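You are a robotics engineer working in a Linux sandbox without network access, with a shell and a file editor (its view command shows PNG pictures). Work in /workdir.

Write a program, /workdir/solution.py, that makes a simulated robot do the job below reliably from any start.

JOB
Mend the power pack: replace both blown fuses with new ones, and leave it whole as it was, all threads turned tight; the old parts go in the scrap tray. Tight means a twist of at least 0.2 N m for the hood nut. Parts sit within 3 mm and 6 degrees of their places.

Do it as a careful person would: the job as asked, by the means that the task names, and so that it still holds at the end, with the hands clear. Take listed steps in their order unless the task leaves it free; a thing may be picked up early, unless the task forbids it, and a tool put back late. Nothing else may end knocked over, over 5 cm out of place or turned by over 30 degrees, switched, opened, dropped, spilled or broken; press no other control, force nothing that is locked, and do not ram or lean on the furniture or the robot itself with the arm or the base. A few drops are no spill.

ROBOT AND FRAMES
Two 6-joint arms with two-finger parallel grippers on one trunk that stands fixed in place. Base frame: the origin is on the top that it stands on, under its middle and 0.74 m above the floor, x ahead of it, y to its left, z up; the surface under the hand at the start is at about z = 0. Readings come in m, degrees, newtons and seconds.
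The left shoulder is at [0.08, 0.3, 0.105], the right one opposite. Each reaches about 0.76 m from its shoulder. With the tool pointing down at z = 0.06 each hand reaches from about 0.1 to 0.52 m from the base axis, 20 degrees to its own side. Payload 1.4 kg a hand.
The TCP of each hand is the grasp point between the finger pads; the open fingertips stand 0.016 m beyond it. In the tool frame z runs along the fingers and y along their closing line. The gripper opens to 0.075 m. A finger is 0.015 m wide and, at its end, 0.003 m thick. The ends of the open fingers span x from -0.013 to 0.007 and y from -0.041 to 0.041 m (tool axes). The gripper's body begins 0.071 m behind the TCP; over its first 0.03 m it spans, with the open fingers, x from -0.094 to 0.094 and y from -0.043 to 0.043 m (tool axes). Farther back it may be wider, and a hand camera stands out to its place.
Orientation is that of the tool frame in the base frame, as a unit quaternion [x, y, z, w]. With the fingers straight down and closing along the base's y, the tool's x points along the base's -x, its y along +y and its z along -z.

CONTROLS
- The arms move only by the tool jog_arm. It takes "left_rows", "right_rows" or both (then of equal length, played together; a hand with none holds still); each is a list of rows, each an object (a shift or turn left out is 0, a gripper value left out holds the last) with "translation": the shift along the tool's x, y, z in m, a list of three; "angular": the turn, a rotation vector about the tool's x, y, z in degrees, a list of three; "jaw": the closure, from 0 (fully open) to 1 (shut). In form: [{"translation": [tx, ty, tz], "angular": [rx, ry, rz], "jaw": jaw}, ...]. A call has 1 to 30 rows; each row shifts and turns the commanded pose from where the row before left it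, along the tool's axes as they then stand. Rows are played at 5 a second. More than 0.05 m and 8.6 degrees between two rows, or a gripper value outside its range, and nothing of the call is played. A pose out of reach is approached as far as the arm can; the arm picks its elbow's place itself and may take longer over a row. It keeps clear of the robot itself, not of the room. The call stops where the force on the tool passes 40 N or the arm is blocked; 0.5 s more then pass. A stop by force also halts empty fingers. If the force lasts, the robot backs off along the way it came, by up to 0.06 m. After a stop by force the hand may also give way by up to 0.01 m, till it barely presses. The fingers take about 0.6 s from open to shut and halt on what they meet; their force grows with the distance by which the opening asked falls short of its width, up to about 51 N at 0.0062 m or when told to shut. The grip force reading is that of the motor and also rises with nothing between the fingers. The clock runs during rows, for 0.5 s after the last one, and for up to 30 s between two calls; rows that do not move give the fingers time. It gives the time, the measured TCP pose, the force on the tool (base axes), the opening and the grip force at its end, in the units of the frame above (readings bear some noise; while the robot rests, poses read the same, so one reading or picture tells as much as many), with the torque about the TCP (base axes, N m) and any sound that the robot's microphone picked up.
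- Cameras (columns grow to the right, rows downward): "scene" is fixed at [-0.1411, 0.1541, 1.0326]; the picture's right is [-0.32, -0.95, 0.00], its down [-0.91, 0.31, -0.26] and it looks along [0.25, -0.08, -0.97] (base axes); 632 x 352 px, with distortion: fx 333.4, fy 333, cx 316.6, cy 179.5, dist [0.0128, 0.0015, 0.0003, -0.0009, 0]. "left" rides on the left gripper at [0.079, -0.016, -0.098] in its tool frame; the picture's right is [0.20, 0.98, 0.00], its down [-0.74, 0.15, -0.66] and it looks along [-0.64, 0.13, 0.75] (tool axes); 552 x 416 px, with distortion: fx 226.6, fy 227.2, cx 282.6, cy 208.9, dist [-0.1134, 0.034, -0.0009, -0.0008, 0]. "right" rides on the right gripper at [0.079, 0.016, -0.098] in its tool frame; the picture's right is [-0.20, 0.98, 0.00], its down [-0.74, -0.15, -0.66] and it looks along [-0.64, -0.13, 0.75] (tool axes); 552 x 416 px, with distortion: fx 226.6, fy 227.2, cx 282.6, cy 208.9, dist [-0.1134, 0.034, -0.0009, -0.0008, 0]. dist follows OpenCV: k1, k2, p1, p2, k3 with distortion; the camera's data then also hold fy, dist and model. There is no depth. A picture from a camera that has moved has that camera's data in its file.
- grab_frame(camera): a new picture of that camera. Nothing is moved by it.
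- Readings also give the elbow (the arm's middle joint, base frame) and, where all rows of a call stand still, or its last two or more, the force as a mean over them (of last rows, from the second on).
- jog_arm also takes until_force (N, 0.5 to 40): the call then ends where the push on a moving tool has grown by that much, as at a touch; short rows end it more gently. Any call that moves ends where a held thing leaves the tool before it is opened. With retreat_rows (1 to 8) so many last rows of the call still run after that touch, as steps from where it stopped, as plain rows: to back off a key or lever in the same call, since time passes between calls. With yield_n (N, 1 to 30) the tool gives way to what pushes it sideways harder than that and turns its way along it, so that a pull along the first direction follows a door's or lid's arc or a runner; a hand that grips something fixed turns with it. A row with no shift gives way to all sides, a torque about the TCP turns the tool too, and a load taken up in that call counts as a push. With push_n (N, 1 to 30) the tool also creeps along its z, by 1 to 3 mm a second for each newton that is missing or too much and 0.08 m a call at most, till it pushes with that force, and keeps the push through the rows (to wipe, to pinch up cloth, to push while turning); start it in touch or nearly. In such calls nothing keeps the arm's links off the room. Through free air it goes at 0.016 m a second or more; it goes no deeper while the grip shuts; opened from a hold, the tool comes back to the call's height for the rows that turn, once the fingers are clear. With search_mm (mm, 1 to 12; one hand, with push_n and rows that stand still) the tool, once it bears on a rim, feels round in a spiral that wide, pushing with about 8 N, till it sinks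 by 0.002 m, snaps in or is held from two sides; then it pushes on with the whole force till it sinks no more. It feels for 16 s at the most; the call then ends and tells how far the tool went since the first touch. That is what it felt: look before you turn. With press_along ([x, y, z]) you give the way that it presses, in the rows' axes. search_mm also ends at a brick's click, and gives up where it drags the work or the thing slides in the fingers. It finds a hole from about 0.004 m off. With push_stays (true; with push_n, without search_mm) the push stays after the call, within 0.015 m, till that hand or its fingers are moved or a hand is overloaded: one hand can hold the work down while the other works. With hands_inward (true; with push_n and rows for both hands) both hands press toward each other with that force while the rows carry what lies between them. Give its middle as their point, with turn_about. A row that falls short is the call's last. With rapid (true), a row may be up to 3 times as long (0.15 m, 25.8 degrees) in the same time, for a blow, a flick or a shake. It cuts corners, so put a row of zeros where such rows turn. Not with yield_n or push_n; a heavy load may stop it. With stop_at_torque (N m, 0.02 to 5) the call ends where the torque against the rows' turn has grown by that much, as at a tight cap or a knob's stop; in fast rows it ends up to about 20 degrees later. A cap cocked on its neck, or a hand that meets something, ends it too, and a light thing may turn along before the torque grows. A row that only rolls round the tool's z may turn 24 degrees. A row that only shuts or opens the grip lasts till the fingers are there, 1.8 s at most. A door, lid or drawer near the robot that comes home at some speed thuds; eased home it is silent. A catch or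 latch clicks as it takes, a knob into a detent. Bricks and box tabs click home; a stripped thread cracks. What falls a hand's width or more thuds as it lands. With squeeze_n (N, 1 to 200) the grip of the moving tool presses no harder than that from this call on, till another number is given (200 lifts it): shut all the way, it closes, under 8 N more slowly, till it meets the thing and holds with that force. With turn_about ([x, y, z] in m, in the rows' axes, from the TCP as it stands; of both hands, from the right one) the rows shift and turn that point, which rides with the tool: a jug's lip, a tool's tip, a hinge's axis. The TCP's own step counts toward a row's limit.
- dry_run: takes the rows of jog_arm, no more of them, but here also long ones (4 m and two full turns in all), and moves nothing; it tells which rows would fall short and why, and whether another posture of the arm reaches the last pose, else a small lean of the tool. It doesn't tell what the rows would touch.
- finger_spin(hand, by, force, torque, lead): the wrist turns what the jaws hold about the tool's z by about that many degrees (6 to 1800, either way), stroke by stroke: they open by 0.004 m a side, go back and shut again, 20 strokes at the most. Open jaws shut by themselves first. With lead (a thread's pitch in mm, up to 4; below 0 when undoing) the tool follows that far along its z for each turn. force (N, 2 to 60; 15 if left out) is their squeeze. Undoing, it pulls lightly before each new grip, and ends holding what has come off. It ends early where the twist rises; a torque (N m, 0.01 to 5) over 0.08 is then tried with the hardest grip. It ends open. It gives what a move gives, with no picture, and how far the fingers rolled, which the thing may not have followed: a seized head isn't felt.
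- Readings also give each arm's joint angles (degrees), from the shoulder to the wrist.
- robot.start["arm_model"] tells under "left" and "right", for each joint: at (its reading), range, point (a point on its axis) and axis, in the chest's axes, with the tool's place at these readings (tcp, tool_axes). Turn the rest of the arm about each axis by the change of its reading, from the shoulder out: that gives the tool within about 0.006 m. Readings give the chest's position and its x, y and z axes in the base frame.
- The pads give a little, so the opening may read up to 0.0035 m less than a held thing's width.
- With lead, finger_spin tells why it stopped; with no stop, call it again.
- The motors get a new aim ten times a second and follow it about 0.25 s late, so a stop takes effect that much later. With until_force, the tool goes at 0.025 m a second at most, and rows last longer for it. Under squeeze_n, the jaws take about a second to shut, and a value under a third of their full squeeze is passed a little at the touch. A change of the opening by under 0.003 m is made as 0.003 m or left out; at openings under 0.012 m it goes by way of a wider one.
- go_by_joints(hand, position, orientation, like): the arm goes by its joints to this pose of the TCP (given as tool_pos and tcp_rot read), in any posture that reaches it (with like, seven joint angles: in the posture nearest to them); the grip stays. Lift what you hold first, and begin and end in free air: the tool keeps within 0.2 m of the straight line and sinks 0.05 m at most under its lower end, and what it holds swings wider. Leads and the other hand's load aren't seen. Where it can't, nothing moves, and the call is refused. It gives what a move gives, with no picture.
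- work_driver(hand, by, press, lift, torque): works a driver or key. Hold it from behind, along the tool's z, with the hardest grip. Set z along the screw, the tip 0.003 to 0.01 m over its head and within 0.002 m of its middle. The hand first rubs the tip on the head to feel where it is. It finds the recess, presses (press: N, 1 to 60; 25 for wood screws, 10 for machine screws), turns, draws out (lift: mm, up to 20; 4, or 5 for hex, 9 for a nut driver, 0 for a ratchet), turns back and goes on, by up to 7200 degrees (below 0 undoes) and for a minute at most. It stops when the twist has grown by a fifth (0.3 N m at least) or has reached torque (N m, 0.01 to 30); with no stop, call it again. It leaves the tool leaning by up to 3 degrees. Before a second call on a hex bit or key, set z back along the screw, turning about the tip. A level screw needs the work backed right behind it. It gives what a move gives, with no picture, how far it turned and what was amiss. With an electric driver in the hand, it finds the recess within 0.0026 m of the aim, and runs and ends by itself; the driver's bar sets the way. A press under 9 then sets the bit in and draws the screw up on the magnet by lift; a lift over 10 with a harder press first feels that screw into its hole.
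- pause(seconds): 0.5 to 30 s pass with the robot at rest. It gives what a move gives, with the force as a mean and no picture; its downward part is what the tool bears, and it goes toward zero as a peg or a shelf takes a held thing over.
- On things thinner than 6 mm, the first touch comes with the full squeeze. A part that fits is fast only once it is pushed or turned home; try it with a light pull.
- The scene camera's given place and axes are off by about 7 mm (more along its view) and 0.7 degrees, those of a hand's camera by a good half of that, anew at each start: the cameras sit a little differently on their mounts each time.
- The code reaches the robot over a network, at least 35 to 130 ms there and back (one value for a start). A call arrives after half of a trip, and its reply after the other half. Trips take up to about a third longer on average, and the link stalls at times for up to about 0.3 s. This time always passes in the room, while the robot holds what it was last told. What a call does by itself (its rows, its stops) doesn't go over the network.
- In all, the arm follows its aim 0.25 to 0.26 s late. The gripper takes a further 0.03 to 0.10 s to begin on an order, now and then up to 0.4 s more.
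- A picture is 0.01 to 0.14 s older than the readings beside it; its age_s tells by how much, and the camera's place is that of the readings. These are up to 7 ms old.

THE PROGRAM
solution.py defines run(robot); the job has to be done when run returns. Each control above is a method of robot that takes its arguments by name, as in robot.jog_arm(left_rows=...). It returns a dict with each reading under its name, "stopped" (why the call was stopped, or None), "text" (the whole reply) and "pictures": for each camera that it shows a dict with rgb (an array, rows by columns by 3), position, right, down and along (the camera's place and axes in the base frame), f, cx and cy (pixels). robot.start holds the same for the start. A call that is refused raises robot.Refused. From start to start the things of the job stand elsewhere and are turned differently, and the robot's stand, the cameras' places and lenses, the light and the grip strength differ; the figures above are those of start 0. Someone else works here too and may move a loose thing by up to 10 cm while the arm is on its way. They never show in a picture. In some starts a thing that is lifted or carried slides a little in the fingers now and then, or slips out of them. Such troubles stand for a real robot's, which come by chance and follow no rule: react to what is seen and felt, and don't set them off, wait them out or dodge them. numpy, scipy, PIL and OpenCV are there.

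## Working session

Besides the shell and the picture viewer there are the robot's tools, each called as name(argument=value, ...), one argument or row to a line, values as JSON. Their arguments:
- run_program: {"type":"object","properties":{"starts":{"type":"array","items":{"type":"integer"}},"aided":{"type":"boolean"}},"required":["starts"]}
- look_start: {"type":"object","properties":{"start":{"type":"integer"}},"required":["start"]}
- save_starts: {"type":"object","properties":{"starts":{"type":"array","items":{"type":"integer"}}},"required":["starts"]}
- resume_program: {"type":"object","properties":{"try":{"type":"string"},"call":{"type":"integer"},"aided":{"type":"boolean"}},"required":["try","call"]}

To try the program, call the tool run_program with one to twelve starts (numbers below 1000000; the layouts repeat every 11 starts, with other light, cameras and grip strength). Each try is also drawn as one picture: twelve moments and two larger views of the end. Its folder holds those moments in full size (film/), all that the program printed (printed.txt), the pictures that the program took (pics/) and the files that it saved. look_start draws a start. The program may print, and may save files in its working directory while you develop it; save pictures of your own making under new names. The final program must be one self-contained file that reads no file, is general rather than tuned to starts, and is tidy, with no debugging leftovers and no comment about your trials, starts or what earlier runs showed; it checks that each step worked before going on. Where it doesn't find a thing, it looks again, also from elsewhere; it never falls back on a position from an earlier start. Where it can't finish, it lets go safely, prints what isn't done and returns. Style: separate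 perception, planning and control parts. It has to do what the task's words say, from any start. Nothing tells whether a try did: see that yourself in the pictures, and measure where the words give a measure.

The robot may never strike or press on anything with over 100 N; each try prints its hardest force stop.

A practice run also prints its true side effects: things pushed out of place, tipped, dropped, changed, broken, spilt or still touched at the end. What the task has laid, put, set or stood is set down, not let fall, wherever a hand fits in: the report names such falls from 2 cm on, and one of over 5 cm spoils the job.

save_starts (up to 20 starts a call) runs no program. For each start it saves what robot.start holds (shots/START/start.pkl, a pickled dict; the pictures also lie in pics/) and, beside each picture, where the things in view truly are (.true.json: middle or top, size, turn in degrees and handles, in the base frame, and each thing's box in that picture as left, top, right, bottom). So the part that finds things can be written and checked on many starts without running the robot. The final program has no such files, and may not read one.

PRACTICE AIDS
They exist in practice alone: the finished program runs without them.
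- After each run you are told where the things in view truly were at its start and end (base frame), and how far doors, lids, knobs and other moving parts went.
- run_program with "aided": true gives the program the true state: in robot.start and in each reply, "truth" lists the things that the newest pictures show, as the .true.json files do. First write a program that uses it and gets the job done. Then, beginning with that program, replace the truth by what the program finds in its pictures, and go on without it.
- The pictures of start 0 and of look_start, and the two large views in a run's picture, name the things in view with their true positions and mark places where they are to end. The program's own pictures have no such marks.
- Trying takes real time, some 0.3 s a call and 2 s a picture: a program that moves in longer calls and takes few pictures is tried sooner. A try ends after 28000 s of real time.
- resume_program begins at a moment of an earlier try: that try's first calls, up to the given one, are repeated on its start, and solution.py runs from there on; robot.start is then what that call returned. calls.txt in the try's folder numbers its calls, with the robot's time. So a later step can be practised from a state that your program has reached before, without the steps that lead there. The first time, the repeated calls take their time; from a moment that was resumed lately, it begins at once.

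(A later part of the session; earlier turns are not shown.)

View /workdir/tmp/a.png

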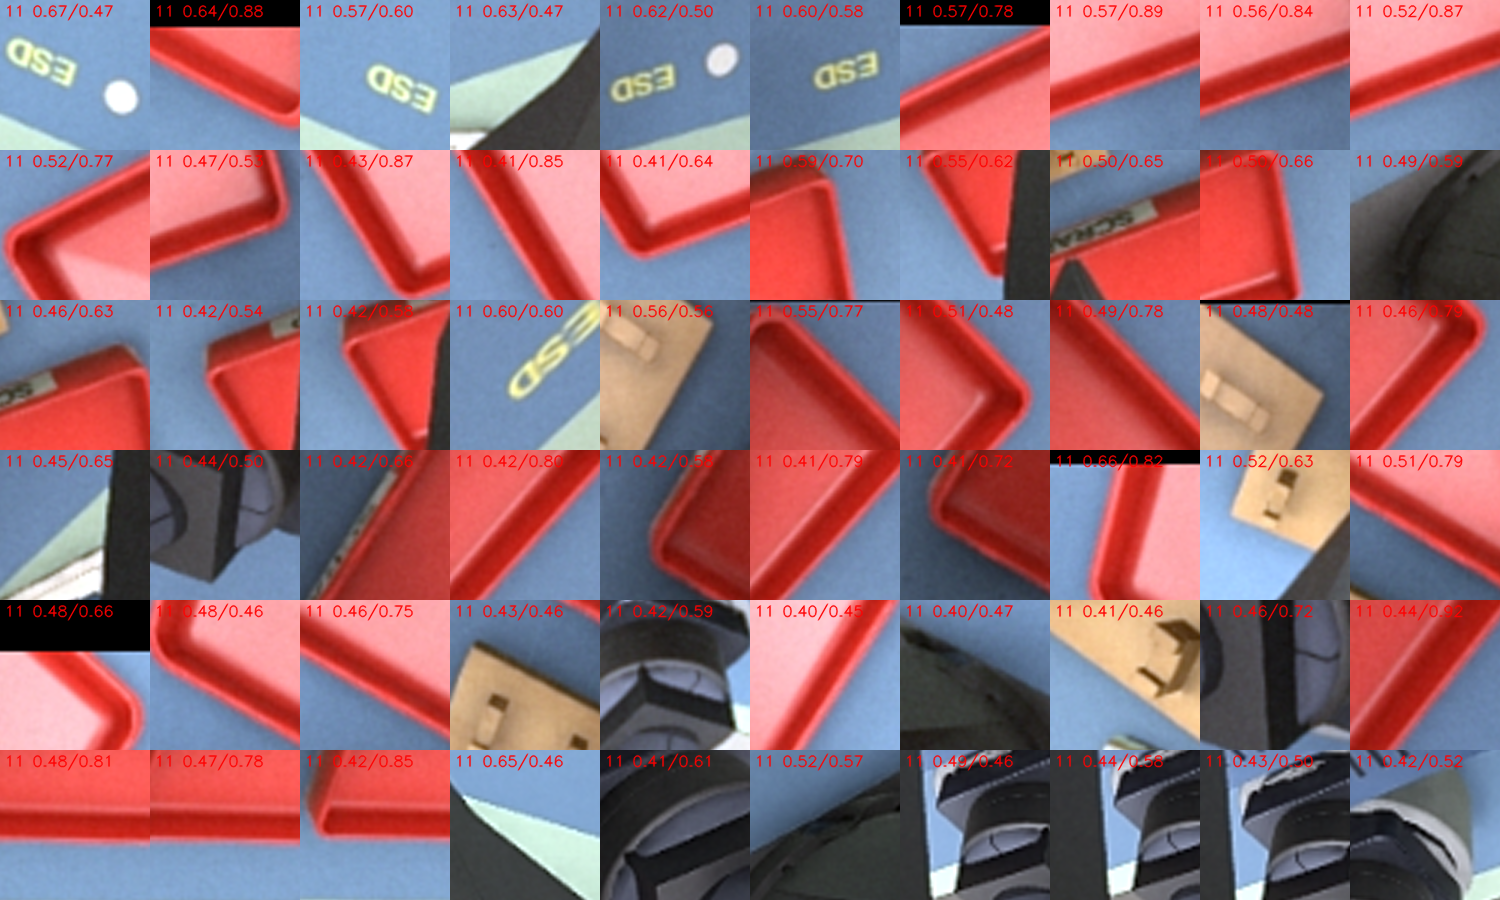

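```bash
cd /workdir && wc -l src/*.py && cat src/p0*.py src/p1*.py
```

```text
    6 src/build.py
   90 src/dev_wrap.py
  946 src/main.py
   15 src/p0_head.py
  189 src/p1_geometry.py
  390 src/p2_perception.py
  222 src/p3_planning.py
  132 src/p4_control.py
   64 src/x_survey.py
 2054 total
"""Mends the power pack: both blown fuses go to the scrap tray, two new ones go in,
and the hood is put back and screwed tight.

Lengths are in metres and angles in degrees. A pose is a 4 x 4 matrix in the base frame.
The file has five parts: geometry, perception, planning, control and the job itself.
"""
import itertools
from dataclasses import dataclass, field

import cv2
import numpy as np
from scipy.ndimage import map_coordinates
from scipy.optimize import least_squares
from scipy.spatial.transform import Rotation

# ======================================================================================
# Geometry: frames, the arms' kinematics and the shapes of the things
# ======================================================================================

X, Y, Z = np.eye(3)
FINGERS_DOWN = np.diag([-1.0, 1.0, -1.0])
inverse = np.linalg.inv


def turn(vector):
    """The rotation for a rotation vector in degrees."""
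    return cv2.Rodrigues(np.radians(np.asarray(vector, float)))[0]


def turn_between(start, end):
    """The rotation vector (base axes) that turns one pose into another."""
    return Rotation.from_matrix(end[:3, :3] @ start[:3, :3].T).as_rotvec(degrees=True)


def frame(position=(0, 0, 0), rotation=np.eye(3)):
    pose = np.eye(4)
    pose[:3, :3], pose[:3, 3] = rotation, position
    return pose


def level(position, yaw=0.0):
    return frame(position, turn(yaw * Z))


def pointing_down(position, yaw):
    """A tool pose; at yaw 0 the hand's camera is on the side toward -x."""
    return frame(position, turn(yaw * Z) @ FINGERS_DOWN)


def shifted(pose, by):
    return frame(pose[:3, 3] + by, pose[:3, :3])


def turned(pose, vector):
    """The pose turned about its own origin by a rotation vector in base axes."""
    return frame(pose[:3, 3], turn(vector) @ pose[:3, :3])


def apply(pose, points):
    return np.asarray(points, float) @ pose[:3, :3].T + pose[:3, 3]


def yaw_of(pose):
    return np.degrees(np.arctan2(pose[1, 0], pose[0, 0]))


def tilt_of(pose):
    return np.degrees(np.arccos(np.clip(pose[2, 2], -1, 1)))


def apart(a, b):
    """The horizontal distance between two poses."""
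    return np.linalg.norm(a[:2, 3] - b[:2, 3])


def unit(vectors):
    return vectors / np.maximum(np.linalg.norm(vectors, axis=-1, keepdims=True), 1e-12)


def heading(degrees):
    return turn(degrees * Z) @ X


def lattice(low, high, step):
    """Points that fill a box, at most a step apart."""
    counts = np.ceil(np.subtract(high, low) / step - 1e-6).astype(int) + 1
    return np.array(list(itertools.product(*(np.linspace(*axis) for axis in zip(low, high, counts)))))


def straight_line(start, end, step, turn_step=7.0):
    """Evenly spaced poses from just after start up to end."""
    shift, rotation = end[:3, 3] - start[:3, 3], turn_between(start, end)
    count = int(np.ceil(max(np.linalg.norm(shift) / step, np.linalg.norm(rotation) / turn_step, 1)))
    return [turned(shifted(start, shift * t), rotation * t) for t in np.arange(1, count + 1) / count]


class Kinematics:
    """One arm. Its true joint angles are the motors' readings plus `offsets`."""

    LIMITS = np.array([[-148, 173], [-88, 118], [2, 175], [-88, 88], [2, 178], [-118, 118]], float)
    UPPER_ARM, FOREARM, WRIST, TOOL = 0.264, (0.245, 0, 0.06), 0.074, np.array([0.044, 0, 0.1663])

    def __init__(self, side):
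        self.sign = 1 if side == "left" else -1
        self.base = np.array([0.06, 0.3 * self.sign, 0.105])
        self.offsets = np.zeros(6)

    def skeleton(self, q):
        """The shoulder, the elbow, the wrist's frame (x pointing outward) and the tool's pose."""
        plane = turn(-self.sign * q[0] * Z)
        shoulder = self.base + plane @ (0.02 * X)
        elbow = shoulder + plane @ turn(q[1] * Y) @ (self.UPPER_ARM * Z)
        pitched = plane @ turn((q[1] + q[2] + q[3] - 180) * Y)
        wrist = elbow + plane @ turn((q[1] + q[2] - 90) * Y) @ self.FOREARM - pitched @ (self.WRIST * Z)
        rotation = pitched @ turn(self.sign * (q[4] - 90) * X) @ turn(self.sign * q[5] * Z) @ FINGERS_DOWN
        return shoulder, elbow, frame(wrist, pitched), frame(wrist + rotation @ self.TOOL, rotation)

    def forward(self, q):
        return self.skeleton(q)[3]

    def joints(self, pose):
        """The joint angles for a pose; where it is too far, those of the stretched arm, off limits."""
        wrist = pose[:3, 3] - pose[:3, :3] @ self.TOOL - self.base
        bearing = np.degrees(np.arctan2(wrist[1], wrist[0]))
        hand = turn(-bearing * Z) @ pose[:3, :3] @ FINGERS_DOWN
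        pitch = np.arctan2(hand[0, 2], hand[2, 2])
        roll = -np.arcsin(np.clip(hand[1, 2], -1, 1))
        spin = np.arctan2(hand[1, 0], hand[1, 1])
        out = np.hypot(wrist[0], wrist[1]) - 0.02 + self.WRIST * np.sin(pitch)
        up = wrist[2] + self.WRIST * np.cos(pitch)
        upper, fore = self.UPPER_ARM, np.linalg.norm(self.FOREARM)
        cosine = (out ** 2 + up ** 2 - upper ** 2 - fore ** 2) / (2 * upper * fore)
        if abs(cosine) > 0.98:
            return np.full(6, 999.0)
        bend = np.arccos(cosine)
        shoulder = np.arctan2(out, up) - np.arctan2(fore * np.sin(bend), upper + fore * cosine)
        elbow = bend + np.arctan2(self.FOREARM[2], self.FOREARM[0])
        return np.degrees([-self.sign * np.radians(bearing), shoulder, elbow, pitch + np.pi - shoulder - elbow,
                           self.sign * roll + np.pi / 2, self.sign * spin])

    def true_pose(self, read):
        return self.forward(self.joints(read) + self.offsets)

    def read_pose(self, true):
        return self.forward(self.joints(true) - self.offsets)

    def slack(self, true):
        """How far the nearest joint is from its limit with the tool at this pose."""
        q = self.joints(true) - self.offsets
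        return min((q - self.LIMITS[:, 0]).min(), (self.LIMITS[:, 1] - q).min())

    def bearing(self, pose):
        return np.degrees(np.arctan2(pose[1, 3] - self.base[1], pose[0, 3] - self.base[0]))

    def polar(self, radius, bearing, height):
        return np.append((self.base + radius * heading(bearing))[:2], height)


# The pack's frame lies on the table under its middle, with x along it and y toward its back.
# The hood's frame is the same while the hood is on.
PACK_HALF = np.array([0.09, 0.06])
DECK, HOOD_TOP, HANDLE_TOP, STUD_TOP = 0.046, 0.09, 0.118, 0.101
BOARD_HALF = np.array([0.082, 0.052])
STUDS = [np.array([x, 0, STUD_TOP]) for x in (-0.072, 0.072)]
HOLDERS = [np.array([x, -0.028, 0.0615]) for x in (-0.029, 0.029)]  # the middles of seated fuses
SLOT_PITCH, SLOT_WIDTH, SLOT_SPAN, SLOTS = 0.008, 0.00236, (0.024, 0.050), 13
NUT_RADIUS, NUT_HEIGHT, THREAD_PITCH = 0.013, 0.014, 0.001
FUSE_RADIUS, FUSE_LENGTH, CAP_LENGTH = 0.005, 0.038, 0.0085
TRAY_HALF, TRAY_FLOOR, TRAY_RIM = np.array([0.065, 0.05]), 0.004, 0.022
REST_HALF, REST_BASE, REST_TOP = np.array([0.03, 0.045]), 0.01, 0.022
CRADLES = [np.array([x, y, 0]) for x in (-0.015, 0.015) for y in (-0.024, 0.024)]  # on the fuse rest
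LEAFLET_WIDTH, LEAFLET_LEAN, LEAFLET_LENGTH = 0.42, 33.0, 0.32
HANDLE_WIDTH = 0.015
HEIGHT_AT_REST = {"hood": -DECK, "nut": NUT_HEIGHT / 2, "new fuse": FUSE_RADIUS, "blown fuse": FUSE_RADIUS}  # of the origin
FINGERTIP = 0.0156  # beyond the TCP


def cylinder(radius, *heights):
    """Points on level circles about the z axis."""
    return np.array([radius * heading(angle) + height * Z for height in heights for angle in range(0, 360, 12)])


NUT_SHAPE = cylinder(NUT_RADIUS - 0.00015, -NUT_HEIGHT / 2, NUT_HEIGHT / 2)
FUSE_SHAPE = cylinder(FUSE_RADIUS, -FUSE_LENGTH / 2, FUSE_LENGTH / 2)[:, ::-1]


def finger_outline(z, opening):
    """The corners of the cross-section of the finger on the +y side, at this tool z."""
    far = max(-0.005 - 0.92 * (FINGERTIP - z), -0.051)
    thickness = np.interp(z, [-0.05, -0.014, FINGERTIP], [0.0238, 0.00855, 0.0025])
    inner = opening / 2
    return np.array([[0.0067, inner, z], [0.0067, inner + thickness, z],
                     [far, inner + max(thickness / 2, 0.0025), z], [far, inner, z]])


def hand_parts(opening):
    """The hand as convex parts, each given by its corners in the tool frame."""
    heights = (FINGERTIP, -0.014, -0.035, -0.05, -0.065)
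    fingers = [np.vstack([finger_outline(a, opening), finger_outline(b, opening)]) * [1, side, 1]
               for side in (1, -1) for a, b in zip(heights, heights[1:])]
    half = max(0.045, opening / 2 + 0.024)
    return fingers + [np.array(list(itertools.product((-0.094, 0.008), (-half, half), (-0.053, -0.14))))]
```

```bash
cd /workdir && cat src/p2*.py
```

```text
# ======================================================================================
# Perception: from pictures to poses
# ======================================================================================

def stated_camera_pose(picture):
    axes = np.stack([picture["right"], picture["down"], picture["along"]], 1)
    return frame(picture["position"], Rotation.from_matrix(axes).as_matrix())


class View:
    """A picture and the pose of its camera. `blocked` marks where something known hides the view."""

    def __init__(self, picture, pose, tint=1.0):
        self.rgb = np.minimum(picture["rgb"] / tint, 255).astype(np.float32)
        self.pose = pose
        self.lens = np.array([[picture["f"], 0, picture["cx"]], [0, picture["fy"], picture["cy"]], [0, 0, 1]])
        self.distortion = np.asarray(picture["dist"], float)
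        self.blocked = np.zeros(self.rgb.shape[:2], np.uint8)

    @property
    def eye(self):
        return self.pose[:3, 3]

    def block(self, parts):
        for corners in parts:
            between = (corners[:, None] + corners[None]).reshape(-1, 3) / 2
            cv2.fillConvexPoly(self.blocked, cv2.convexHull(np.clip(self.project(between), -2e3, 2e3).astype(np.int32)), 1)
        self.blocked = cv2.dilate(self.blocked, np.ones((3, 3), np.uint8))

    def project(self, points):
        seen = (points - self.eye) @ self.pose[:3, :3]
        x, y = (np.clip(seen[..., i] / np.maximum(seen[..., 2], 1e-4), -4, 4) for i in (0, 1))
        k1, k2, p1, p2, k3 = self.distortion
        r2 = x * x + y * y
        gain = 1 + r2 * (k1 + r2 * (k2 + r2 * k3))
        bent = np.stack([x * gain + 2 * p1 * x * y + p2 * (r2 + 2 * x * x),
                         y * gain + p1 * (r2 + 2 * y * y) + 2 * p2 * x * y], -1)
        return bent * np.diag(self.lens)[:2] + self.lens[:2, 2]

    def at_height(self, point, height):
        """Where the line of sight through a point is at this height."""
        return self.eye + (point - self.eye) * (height - self.eye[2]) / (point[2] - self.eye[2])

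    def sees(self, pixels):
        return sample(self.blocked, pixels, outside=1) == 0

    def smooth(self, sigma=0.5):
        return cv2.GaussianBlur(self.rgb, (0, 0), sigma)


def sample(image, pixels, outside=np.nan):
    return map_coordinates(image, [pixels[..., 1], pixels[..., 0]], order=1, cval=outside, output=float)


class Plan:
    """A level grid of cells over a rectangle, on which views are laid out as seen from above."""

    def __init__(self, low, high, height, step):
        self.step = step
        xs, ys = (np.arange(a, b + step / 2, step) for a, b in zip(low[:2], high[:2]))
        self.points = np.stack([*np.meshgrid(xs, ys), np.full((len(ys), len(xs)), height)], -1)

    @classmethod
    def around(cls, point, radius, step):
        return cls(point - radius, point + radius, point[2], step)

    def lay_out(self, view):
        """The view's colour at each cell, and whether the cell is seen at all."""
        pixels = view.project(self.points).astype(np.float32)
        rgb = cv2.remap(view.rgb, pixels, None, cv2.INTER_LINEAR, borderMode=cv2.BORDER_REPLICATE)
        hidden = cv2.remap(view.blocked, pixels, None, cv2.INTER_NEAREST, borderValue=1)
        return rgb, hidden == 0

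    def match(self, evidence, inside, arounds, radius, yaws=(0,), scales=(1.0,)):
        """Places for a shape, the best first: where the evidence inside it exceeds that in each area around it.

        `inside` and the `arounds` tell for points (x, y) of the shape's frame whether they count.
        Yields the score, the pose and the scale."""
        reach = int(radius / self.step)
        across, along = np.mgrid[-reach:reach + 1, -reach:reach + 1][::-1] * self.step
        evidence = evidence.astype(np.float32)
        variants = list(itertools.product(yaws, scales))
        best, chosen = np.full(evidence.shape, -np.inf, np.float32), np.zeros(evidence.shape, np.uint8)
        for index, (yaw, scale) in enumerate(variants):
            cos, sin, _ = heading(yaw) / scale
            x, y = across * cos + along * sin, along * cos - across * sin
            inner = inside(x, y)
            kernels = (inner / inner.sum() - outer / outer.sum() for outer in (around(x, y) & ~inner for around in arounds))
            scores = np.min([cv2.filter2D(evidence, -1, kernel.astype(np.float32), borderType=cv2.BORDER_CONSTANT)
                             for kernel in kernels], 0)
            chosen[scores > best] = index
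            best = np.maximum(best, scores)
        while True:
            cell = np.unravel_index(best.argmax(), best.shape)
            yaw, scale = variants[chosen[cell]]
            yield best[cell], level(self.points[cell], yaw), scale
            cv2.circle(best, (int(cell[1]), int(cell[0])), reach // 2, -1e9, -1)


def rectangle(half_x, half_y, at_x=0.0, at_y=0.0):
    return lambda x, y: (np.abs(x - at_x) < half_x) & (np.abs(y - at_y) < half_y)


def ring(inner, outer):
    return lambda x, y: (np.hypot(x, y) >= inner) & (np.hypot(x, y) < outer)


def ramp(values, low, high):
    return np.clip((values - low) / (high - low), 0, 1)


# ---- fitting a model's edges to a picture --------------------------------------------

def edge(start, end, count, darker):
    """Samples of a straight edge: each a point, the edge's direction and the way to its darker side."""
    start, end = np.asarray(start, float), np.asarray(end, float)
    return np.array([[start + (end - start) * (i + 0.5) / count, unit(end - start), darker] for i in range(count)])


def project_edges(view, edges, pose):
    """The edge samples in the picture, with normals that point to the darker side."""
    pixels = view.project(apply(pose, edges[:, 0]))
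    along, darker = (view.project(apply(pose, edges[:, 0] + 1e-4 * edges[:, i])) - pixels for i in (1, 2))
    normals = unit(along)[:, ::-1] * [-1, 1]
    return pixels, normals * np.sign((darker * normals).sum(1))[:, None]


def trace(image, pixels, normals, reach):
    """Where a grey image falls, or a colour image changes, most steeply along each normal, and by how much a pixel."""
    offsets = np.arange(-reach - 1, reach + 1.01, 0.25)
    lines = pixels[:, None] + offsets[None, :, None] * normals[:, None]
    values = np.array([sample(channel, lines) for channel in np.atleast_3d(image).transpose(2, 0, 1)])
    falls, offsets = np.nan_to_num(values[..., :-4] - values[..., 4:]), offsets[2:-2]
    falls = falls[0] if image.ndim == 2 else np.linalg.norm(falls, axis=0)
    rows, peak = np.arange(len(pixels)), falls[:, 1:-1].argmax(1) + 1
    height = falls[rows, peak]
    near = np.clip(peak[:, None] + np.arange(-4, 5), 0, len(offsets) - 1)
    weights = np.maximum(falls[rows[:, None], near] - 0.4 * height[:, None], 0)
    shift = (weights * offsets[near]).sum(1) / np.maximum(weights.sum(1), 1e-9)
    is_peak = (height >= falls[rows, peak - 1]) & (height >= falls[rows, peak + 1])
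    return pixels + normals * shift[:, None], height * is_peak


def fit_edges(view, image, edges, guess, freedom, reaches, contrast, pivot=None, keep=None):
    """The pose near the guess at which the model's edges lie on the image's.

    `freedom` is how far the guess may be off along and about its own axes, turning about the pivot.
    Returns the pose and, for each edge sample, how many pixels from its place it was found."""
    centre = guess if pivot is None else frame(pivot, guess[:3, :3])
    freedom = np.asarray(freedom, float)

    def posed(change):
        return centre @ frame(*(lambda c: (c[:3], turn(c[3:])))(change * freedom)) @ inverse(centre) @ guess

    change = np.zeros(6)
    for reach in reaches:
        pixels, normals = project_edges(view, edges, posed(change))
        found, strength = trace(image, pixels, normals, reach)
        used = (strength > contrast) & view.sees(found)
        if keep is not None:
            used &= keep(found, normals)

        def misses(trial):
            return ((view.project(apply(posed(trial), edges[:, 0])) - found) * normals).sum(1)

        change = least_squares(lambda trial: np.append(misses(trial)[used], 0.3 * trial), change,
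                               loss="cauchy", f_scale=0.15 * reach + 0.1, max_nfev=20).x
    return posed(change), np.where(used, np.abs(misses(change)), np.inf)


def hues(rgb):
    """Two channels that shade doesn't change, and the brightness."""
    red, green, blue = np.log(np.moveaxis(rgb, -1, 0) + 10)
    return np.stack([(red - blue) / 2, green - (red + blue) / 2, 0.3 * green], -1)


def outline(view, corners, pose):
    """Edge samples around a convex shape, as the view sees it at this pose."""
    pixels = view.project(apply(pose, corners))
    hull = cv2.convexHull(pixels.astype(np.float32), returnPoints=False).ravel()
    return np.concatenate([edge(corners[a], corners[b], 1 + int(np.linalg.norm(pixels[a] - pixels[b]) / 2), corners.mean(0) - corners[a])
                           for a, b in zip(hull, np.roll(hull, 1))])


def fit_shape(view, shapes, guess, freedom, reaches=(4, 3, 2, 1.5)):
    """The pose at which convex shapes fill their outlines, and the share of the visible outlines that bears it out."""
    edges = np.concatenate([outline(view, corners, guess) for corners in shapes])
    pose, misses = fit_edges(view, hues(view.smooth()), edges, guess, freedom, reaches, 0.025)
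    visible = view.sees(view.project(apply(pose, edges[:, 0])))
    return pose, (misses < 0.8).sum() / max(visible.sum(), 0.5 * len(edges))


# ---- the hand's own camera -----------------------------------------------------------

def finger_edges(opening, camera_y):
    """The fingers' outline as the hand's camera sees it."""
    lines = [((5.8, 0.5, 15.6), (6.4, 1.8, 15.6), 2, -Z), ((6.5, 3.3, 12.7), (6.4, 6.8, -6.8), 8, -Y),
             ((6.6, 10.8, -19.4), (6.4, 22.5, -47.1), 14, -Y), ((-9.6, -0.2, 10), (-48.7, 2.3, -32.5), 14, Y)]
    edges = []
    for side in (1, -1):
        mirror, jaw = np.array([1, side, 1]), side * opening / 2 * Y
        inner_face_shows = side * camera_y - opening / 2 < -0.012
        edges += [edge(mirror * start / 1e3 + jaw, mirror * end / 1e3 + jaw, count, mirror * darker)
                  for start, end, count, darker in lines[:4 if inner_face_shows else 3]]
    return np.concatenate(edges)


def calibrate_mount(picture, opening, stated):
    """The camera's pose in the tool frame, from where the fingers are in its picture."""
    view = View(picture, stated)
    image = view.smooth(0.6).max(2)
    edges = finger_edges(opening, stated[1, 3])
    _, normals = project_edges(view, edges, np.eye(4))
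    shifts = lattice((-0.009, -0.009, -0.018), (0.009, 0.009, 0.018), (0.001, 0.001, 0.002)) @ stated[:3, :3].T
    pixels = view.project(edges[None, :, 0] + shifts[:, None])
    outside, inside = (np.log(sample(image, pixels + side * 2.5 * normals, 0) + 40) for side in (-1, 1))
    guess = frame(shifts[np.clip(outside - inside, -0.3, 0.3).mean(1).argmax()])
    fingers, _ = fit_edges(view, image, edges, guess, [0.003] * 3 + [0.15] * 3, (4, 2, 2), 4, pivot=view.eye)
    return inverse(fingers) @ stated


def camera_tint(picture, opening, mount):
    """The camera's colour cast, from how the grey hand looks in its picture."""
    view = View(picture, mount)
    view.block(hand_parts(opening))
    hand = view.rgb[cv2.erode(view.blocked, np.ones((15, 15), np.uint8)) > 0]
    low, high = np.percentile(hand.sum(1), (20, 85))
    grey = hand[(hand.sum(1) > low) & (hand.sum(1) < high)].mean(0)
    return grey / grey.max()


# ---- the pack ------------------------------------------------------------------------

def slot_edges():
    near, far = SLOT_SPAN
    edges = []
    for x, side in itertools.product((np.arange(SLOTS) - SLOTS // 2) * SLOT_PITCH, (1, -1)):
        for flank in (1, -1):
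            at = x + flank * SLOT_WIDTH / 2
            edges.append(edge((at, side * (near + 0.002), HOOD_TOP), (at, side * (far - 0.002), HOOD_TOP), 5, -flank * X))
        for y, inward in ((side * near, side * Y), (side * far, -side * Y)):
            edges.append(edge((x - 0.001, y, HOOD_TOP), (x + 0.001, y, HOOD_TOP), 1, inward))
    return np.concatenate(edges)


def on_slots(x, y):
    in_row = (np.abs(x) < SLOTS * SLOT_PITCH / 2) & (np.abs(np.abs(y) - np.mean(SLOT_SPAN)) < np.ptp(SLOT_SPAN) / 2)
    return in_row & (np.abs((x + SLOT_PITCH / 2) % SLOT_PITCH - SLOT_PITCH / 2) < 0.0015)


def find_hood(view, guess, radius=0.03, turns=8):
    """The hood's pose by its two rows of slots, within this far and this many degrees of the guess."""
    plan = Plan.around(apply(guess, HOOD_TOP * Z), radius + 0.075, 0.0007)
    rgb, seen = plan.lay_out(view)
    blue = rgb[..., 2]
    filled = cv2.morphologyEx(blue, cv2.MORPH_CLOSE, cv2.getStructuringElement(cv2.MORPH_ELLIPSE, (9, 9)))
    grooves = np.clip((filled - blue) / (filled + 10), 0, 0.3) * seen
    yaws = yaw_of(guess) + np.arange(-turns, turns + 0.1, 2)
    _, top, scale = next(plan.match(grooves, on_slots, [rectangle(0.06, 0.056)], 0.09, yaws, np.arange(0.88, 1.13, 0.02)))
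    top[:3, 3] = view.eye + (top[:3, 3] - view.eye) / scale
    image, edges = np.log(view.smooth()[..., 2] + 10), slot_edges()
    pose, misses = fit_edges(view, image, edges, top @ frame(-HOOD_TOP * Z), [0.02] * 3 + [5] * 3,
                             (3, 3, 3, 2, 2, 1.5, 1.5), 0.08, pivot=top[:3, 3])
    visible = view.sees(view.project(apply(pose, edges[:, 0])))
    return pose if (misses < 0.5).sum() > max(70, 0.55 * visible.sum()) else None


def greenness(rgb):
    return (rgb[..., 1] - np.maximum(rgb[..., 0], rgb[..., 2])) / (rgb[..., 1] + 10)


def find_board(view, guess):
    """The open pack's pose by the edge between its green board and its pale rim."""
    a, b = BOARD_HALF
    edges = np.concatenate([edge((-a + 0.003, side * b, DECK), (a - 0.003, side * b, DECK), 50, -side * Y) for side in (1, -1)]
                           + [edge((side * a, 0.003 - b, DECK), (side * a, b - 0.003, DECK), 34, -side * X) for side in (1, -1)])
    rgb = view.smooth()
    green = greenness(rgb)
    pose, misses = fit_edges(view, rgb.mean(2), edges, guess, [0.003] * 3 + [0.6] * 3, (7, 5, 3, 2, 2), 12, pivot=view.eye,
                             keep=lambda pixels, normals: sample(green, pixels + 3.5 * normals, 0) > 0.12)
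    return pose if (misses[:100] < 0.5).sum() >= 20 and (misses[100:] < 0.5).sum() >= 12 else None


def calibrate_joints(sightings, pack):
    """Sets the arms' joint offsets so that all sightings agree on one level pack; returns its pose.

    A sighting is an arm's kinematics, its tool's pose as read and the tool's true pose in the pack's frame."""
    arms = list(dict.fromkeys(kinematics for kinematics, _, _ in sightings))
    usual = np.tile([1.0, 1.0, 1.0, 2.0, 2.0, 2.0], len(arms))

    def misses(unknowns):
        placed = level((*unknowns[:2], 0), unknowns[2])
        for kinematics, offsets in zip(arms, unknowns[3:].reshape(-1, 6)):
            kinematics.offsets = offsets
        errors = [unknowns[3:] / usual]
        for kinematics, read, on_pack in sightings:
            believed, seen = kinematics.true_pose(read), placed @ on_pack
            errors += [(believed[:3, 3] - seen[:3, 3]) / 0.001, turn_between(seen, believed) / 0.35]
        return np.concatenate(errors)

    start = np.concatenate([pack[:2, 3], [yaw_of(pack)], np.zeros(len(usual))])
    best = least_squares(misses, start, x_scale=[0.01, 0.01, 1, *usual], loss="soft_l1").x
    misses(best)
    return level((*best[:2], 0), best[2])


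# ---- the table -----------------------------------------------------------------------

def brassiness(rgb):
    red, green, blue = np.moveaxis(rgb, -1, 0) + 10
    return ramp((green - blue) / green, 0.3, 0.45) * (red > 0.95 * green) * (red < 1.7 * green)


def redness(rgb):
    red, green, blue = np.moveaxis(rgb, -1, 0) + 10
    return ramp((red - green) / red, 0.1, 0.3) * ramp(blue / green, 0.72, 0.82)


def woodenness(rgb):
    red, green, blue = np.moveaxis(rgb, -1, 0) + 10
    return ramp((red - green) / red, 0.05, 0.12) * ramp((green - blue) / green, 0.12, 0.2)


def blueness(rgb):
    red, _, blue = np.moveaxis(rgb, -1, 0) + 10
    return ramp((blue - red) / blue, 0.1, 0.25)


def tableness(rgb):
    """How much a colour is that of the blue mat or of the green table top."""
    red, green, blue = np.moveaxis(rgb, -1, 0) + 10
    return np.maximum(blueness(rgb), ramp(1 - (red + blue) / (2 * green), 0.04, 0.1))


class TableMap:
    """The table as seen from above: for each cell the median colour of all views that show it."""

    def __init__(self, views):
        self.plan = Plan((-0.2, -0.6), (0.5, 0.6), 0.0, 0.003)
        layers = np.ma.array([np.ma.array(rgb, mask=np.dstack([~seen] * 3)) for rgb, seen in map(self.plan.lay_out, views)])
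        self.rgb = np.ma.median(layers, axis=0).filled(0)
        bare = cv2.medianBlur((tableness(self.rgb) > 0.5).astype(np.uint8), 3)
        self.bare_within = cv2.distanceTransform(np.pad(bare, 1), cv2.DIST_L2, 5)[1:-1, 1:-1] * self.plan.step

    def bare_around(self, points):
        """How far the table is bare around each point."""
        return sample(self.bare_within, (points - self.plan.points[0, 0])[..., :2] / self.plan.step, outside=0)

    def find_leaflet(self):
        """By the white margin along its foot."""
        white = (1 - tableness(self.rgb)) * ramp(self.rgb.min(2), 70, 120) - tableness(self.rgb)
        half = LEAFLET_WIDTH / 2
        score, pose, _ = next(self.plan.match(
            white, rectangle(half, 0.006, 0, 0.006), [lambda x, y: rectangle(half + 0.02, 0.016, 0, -0.004)(x, y)], 0.24, range(-150, -29, 2)))
        return pose if score > 0.8 else None


def find_slab(view, evidence, half, height, near, radius):
    """The score and the pose (on the table) of the best rectangle of this colour and size in a view."""
    plan = Plan.around(np.append(near[:2], height), radius + half.max(), 0.002)
    rgb, seen = plan.lay_out(view)
    score, pose, _ = next(plan.match((2 * evidence(rgb) - 1) * seen, rectangle(*half), [rectangle(*half + 0.01)], 0.1, range(0, 180, 3)))
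    return score / 2, shifted(pose, -height * Z)


# ---- small things --------------------------------------------------------------------

def oddness(rgb, size):
    """How much each cell differs from the surface around it."""
    surface = cv2.medianBlur(rgb.astype(np.uint8), size).astype(np.float32)
    return ramp(np.linalg.norm(hues(rgb) - hues(surface), axis=-1), 0.05, 0.17)


def spot_nuts(view, centre, radius):
    """Likely nuts at the centre's height, as (score, pose)."""
    plan = Plan.around(centre, radius + NUT_RADIUS, 0.0015)
    rgb, seen = plan.lay_out(view)
    places = plan.match(brassiness(rgb) * seen, ring(0.005, NUT_RADIUS), [ring(0.018, 0.026)], 0.04)
    return [place[:2] for place in itertools.takewhile(lambda place: place[0] > 0.4, places)]


def spot_fuses(view, centre, radius):
    """Likely fuses at the centre's height, as (score, pose)."""
    plan = Plan.around(centre, radius + FUSE_LENGTH / 2, 0.0015)
    rgb, seen = plan.lay_out(view)
    arounds = [rectangle(0.016, 0.002, 0, side * 0.0095) for side in (1, -1)] + [rectangle(0.003, 0.005, side * 0.027) for side in (1, -1)]
    places = plan.match(np.where(seen, oddness(rgb, 31), 0.3), rectangle(0.019, 0.004), arounds, 0.036, range(0, 180, 10))
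    return [place[:2] for place in itertools.takewhile(lambda place: place[0] > 0.4, places)]
```

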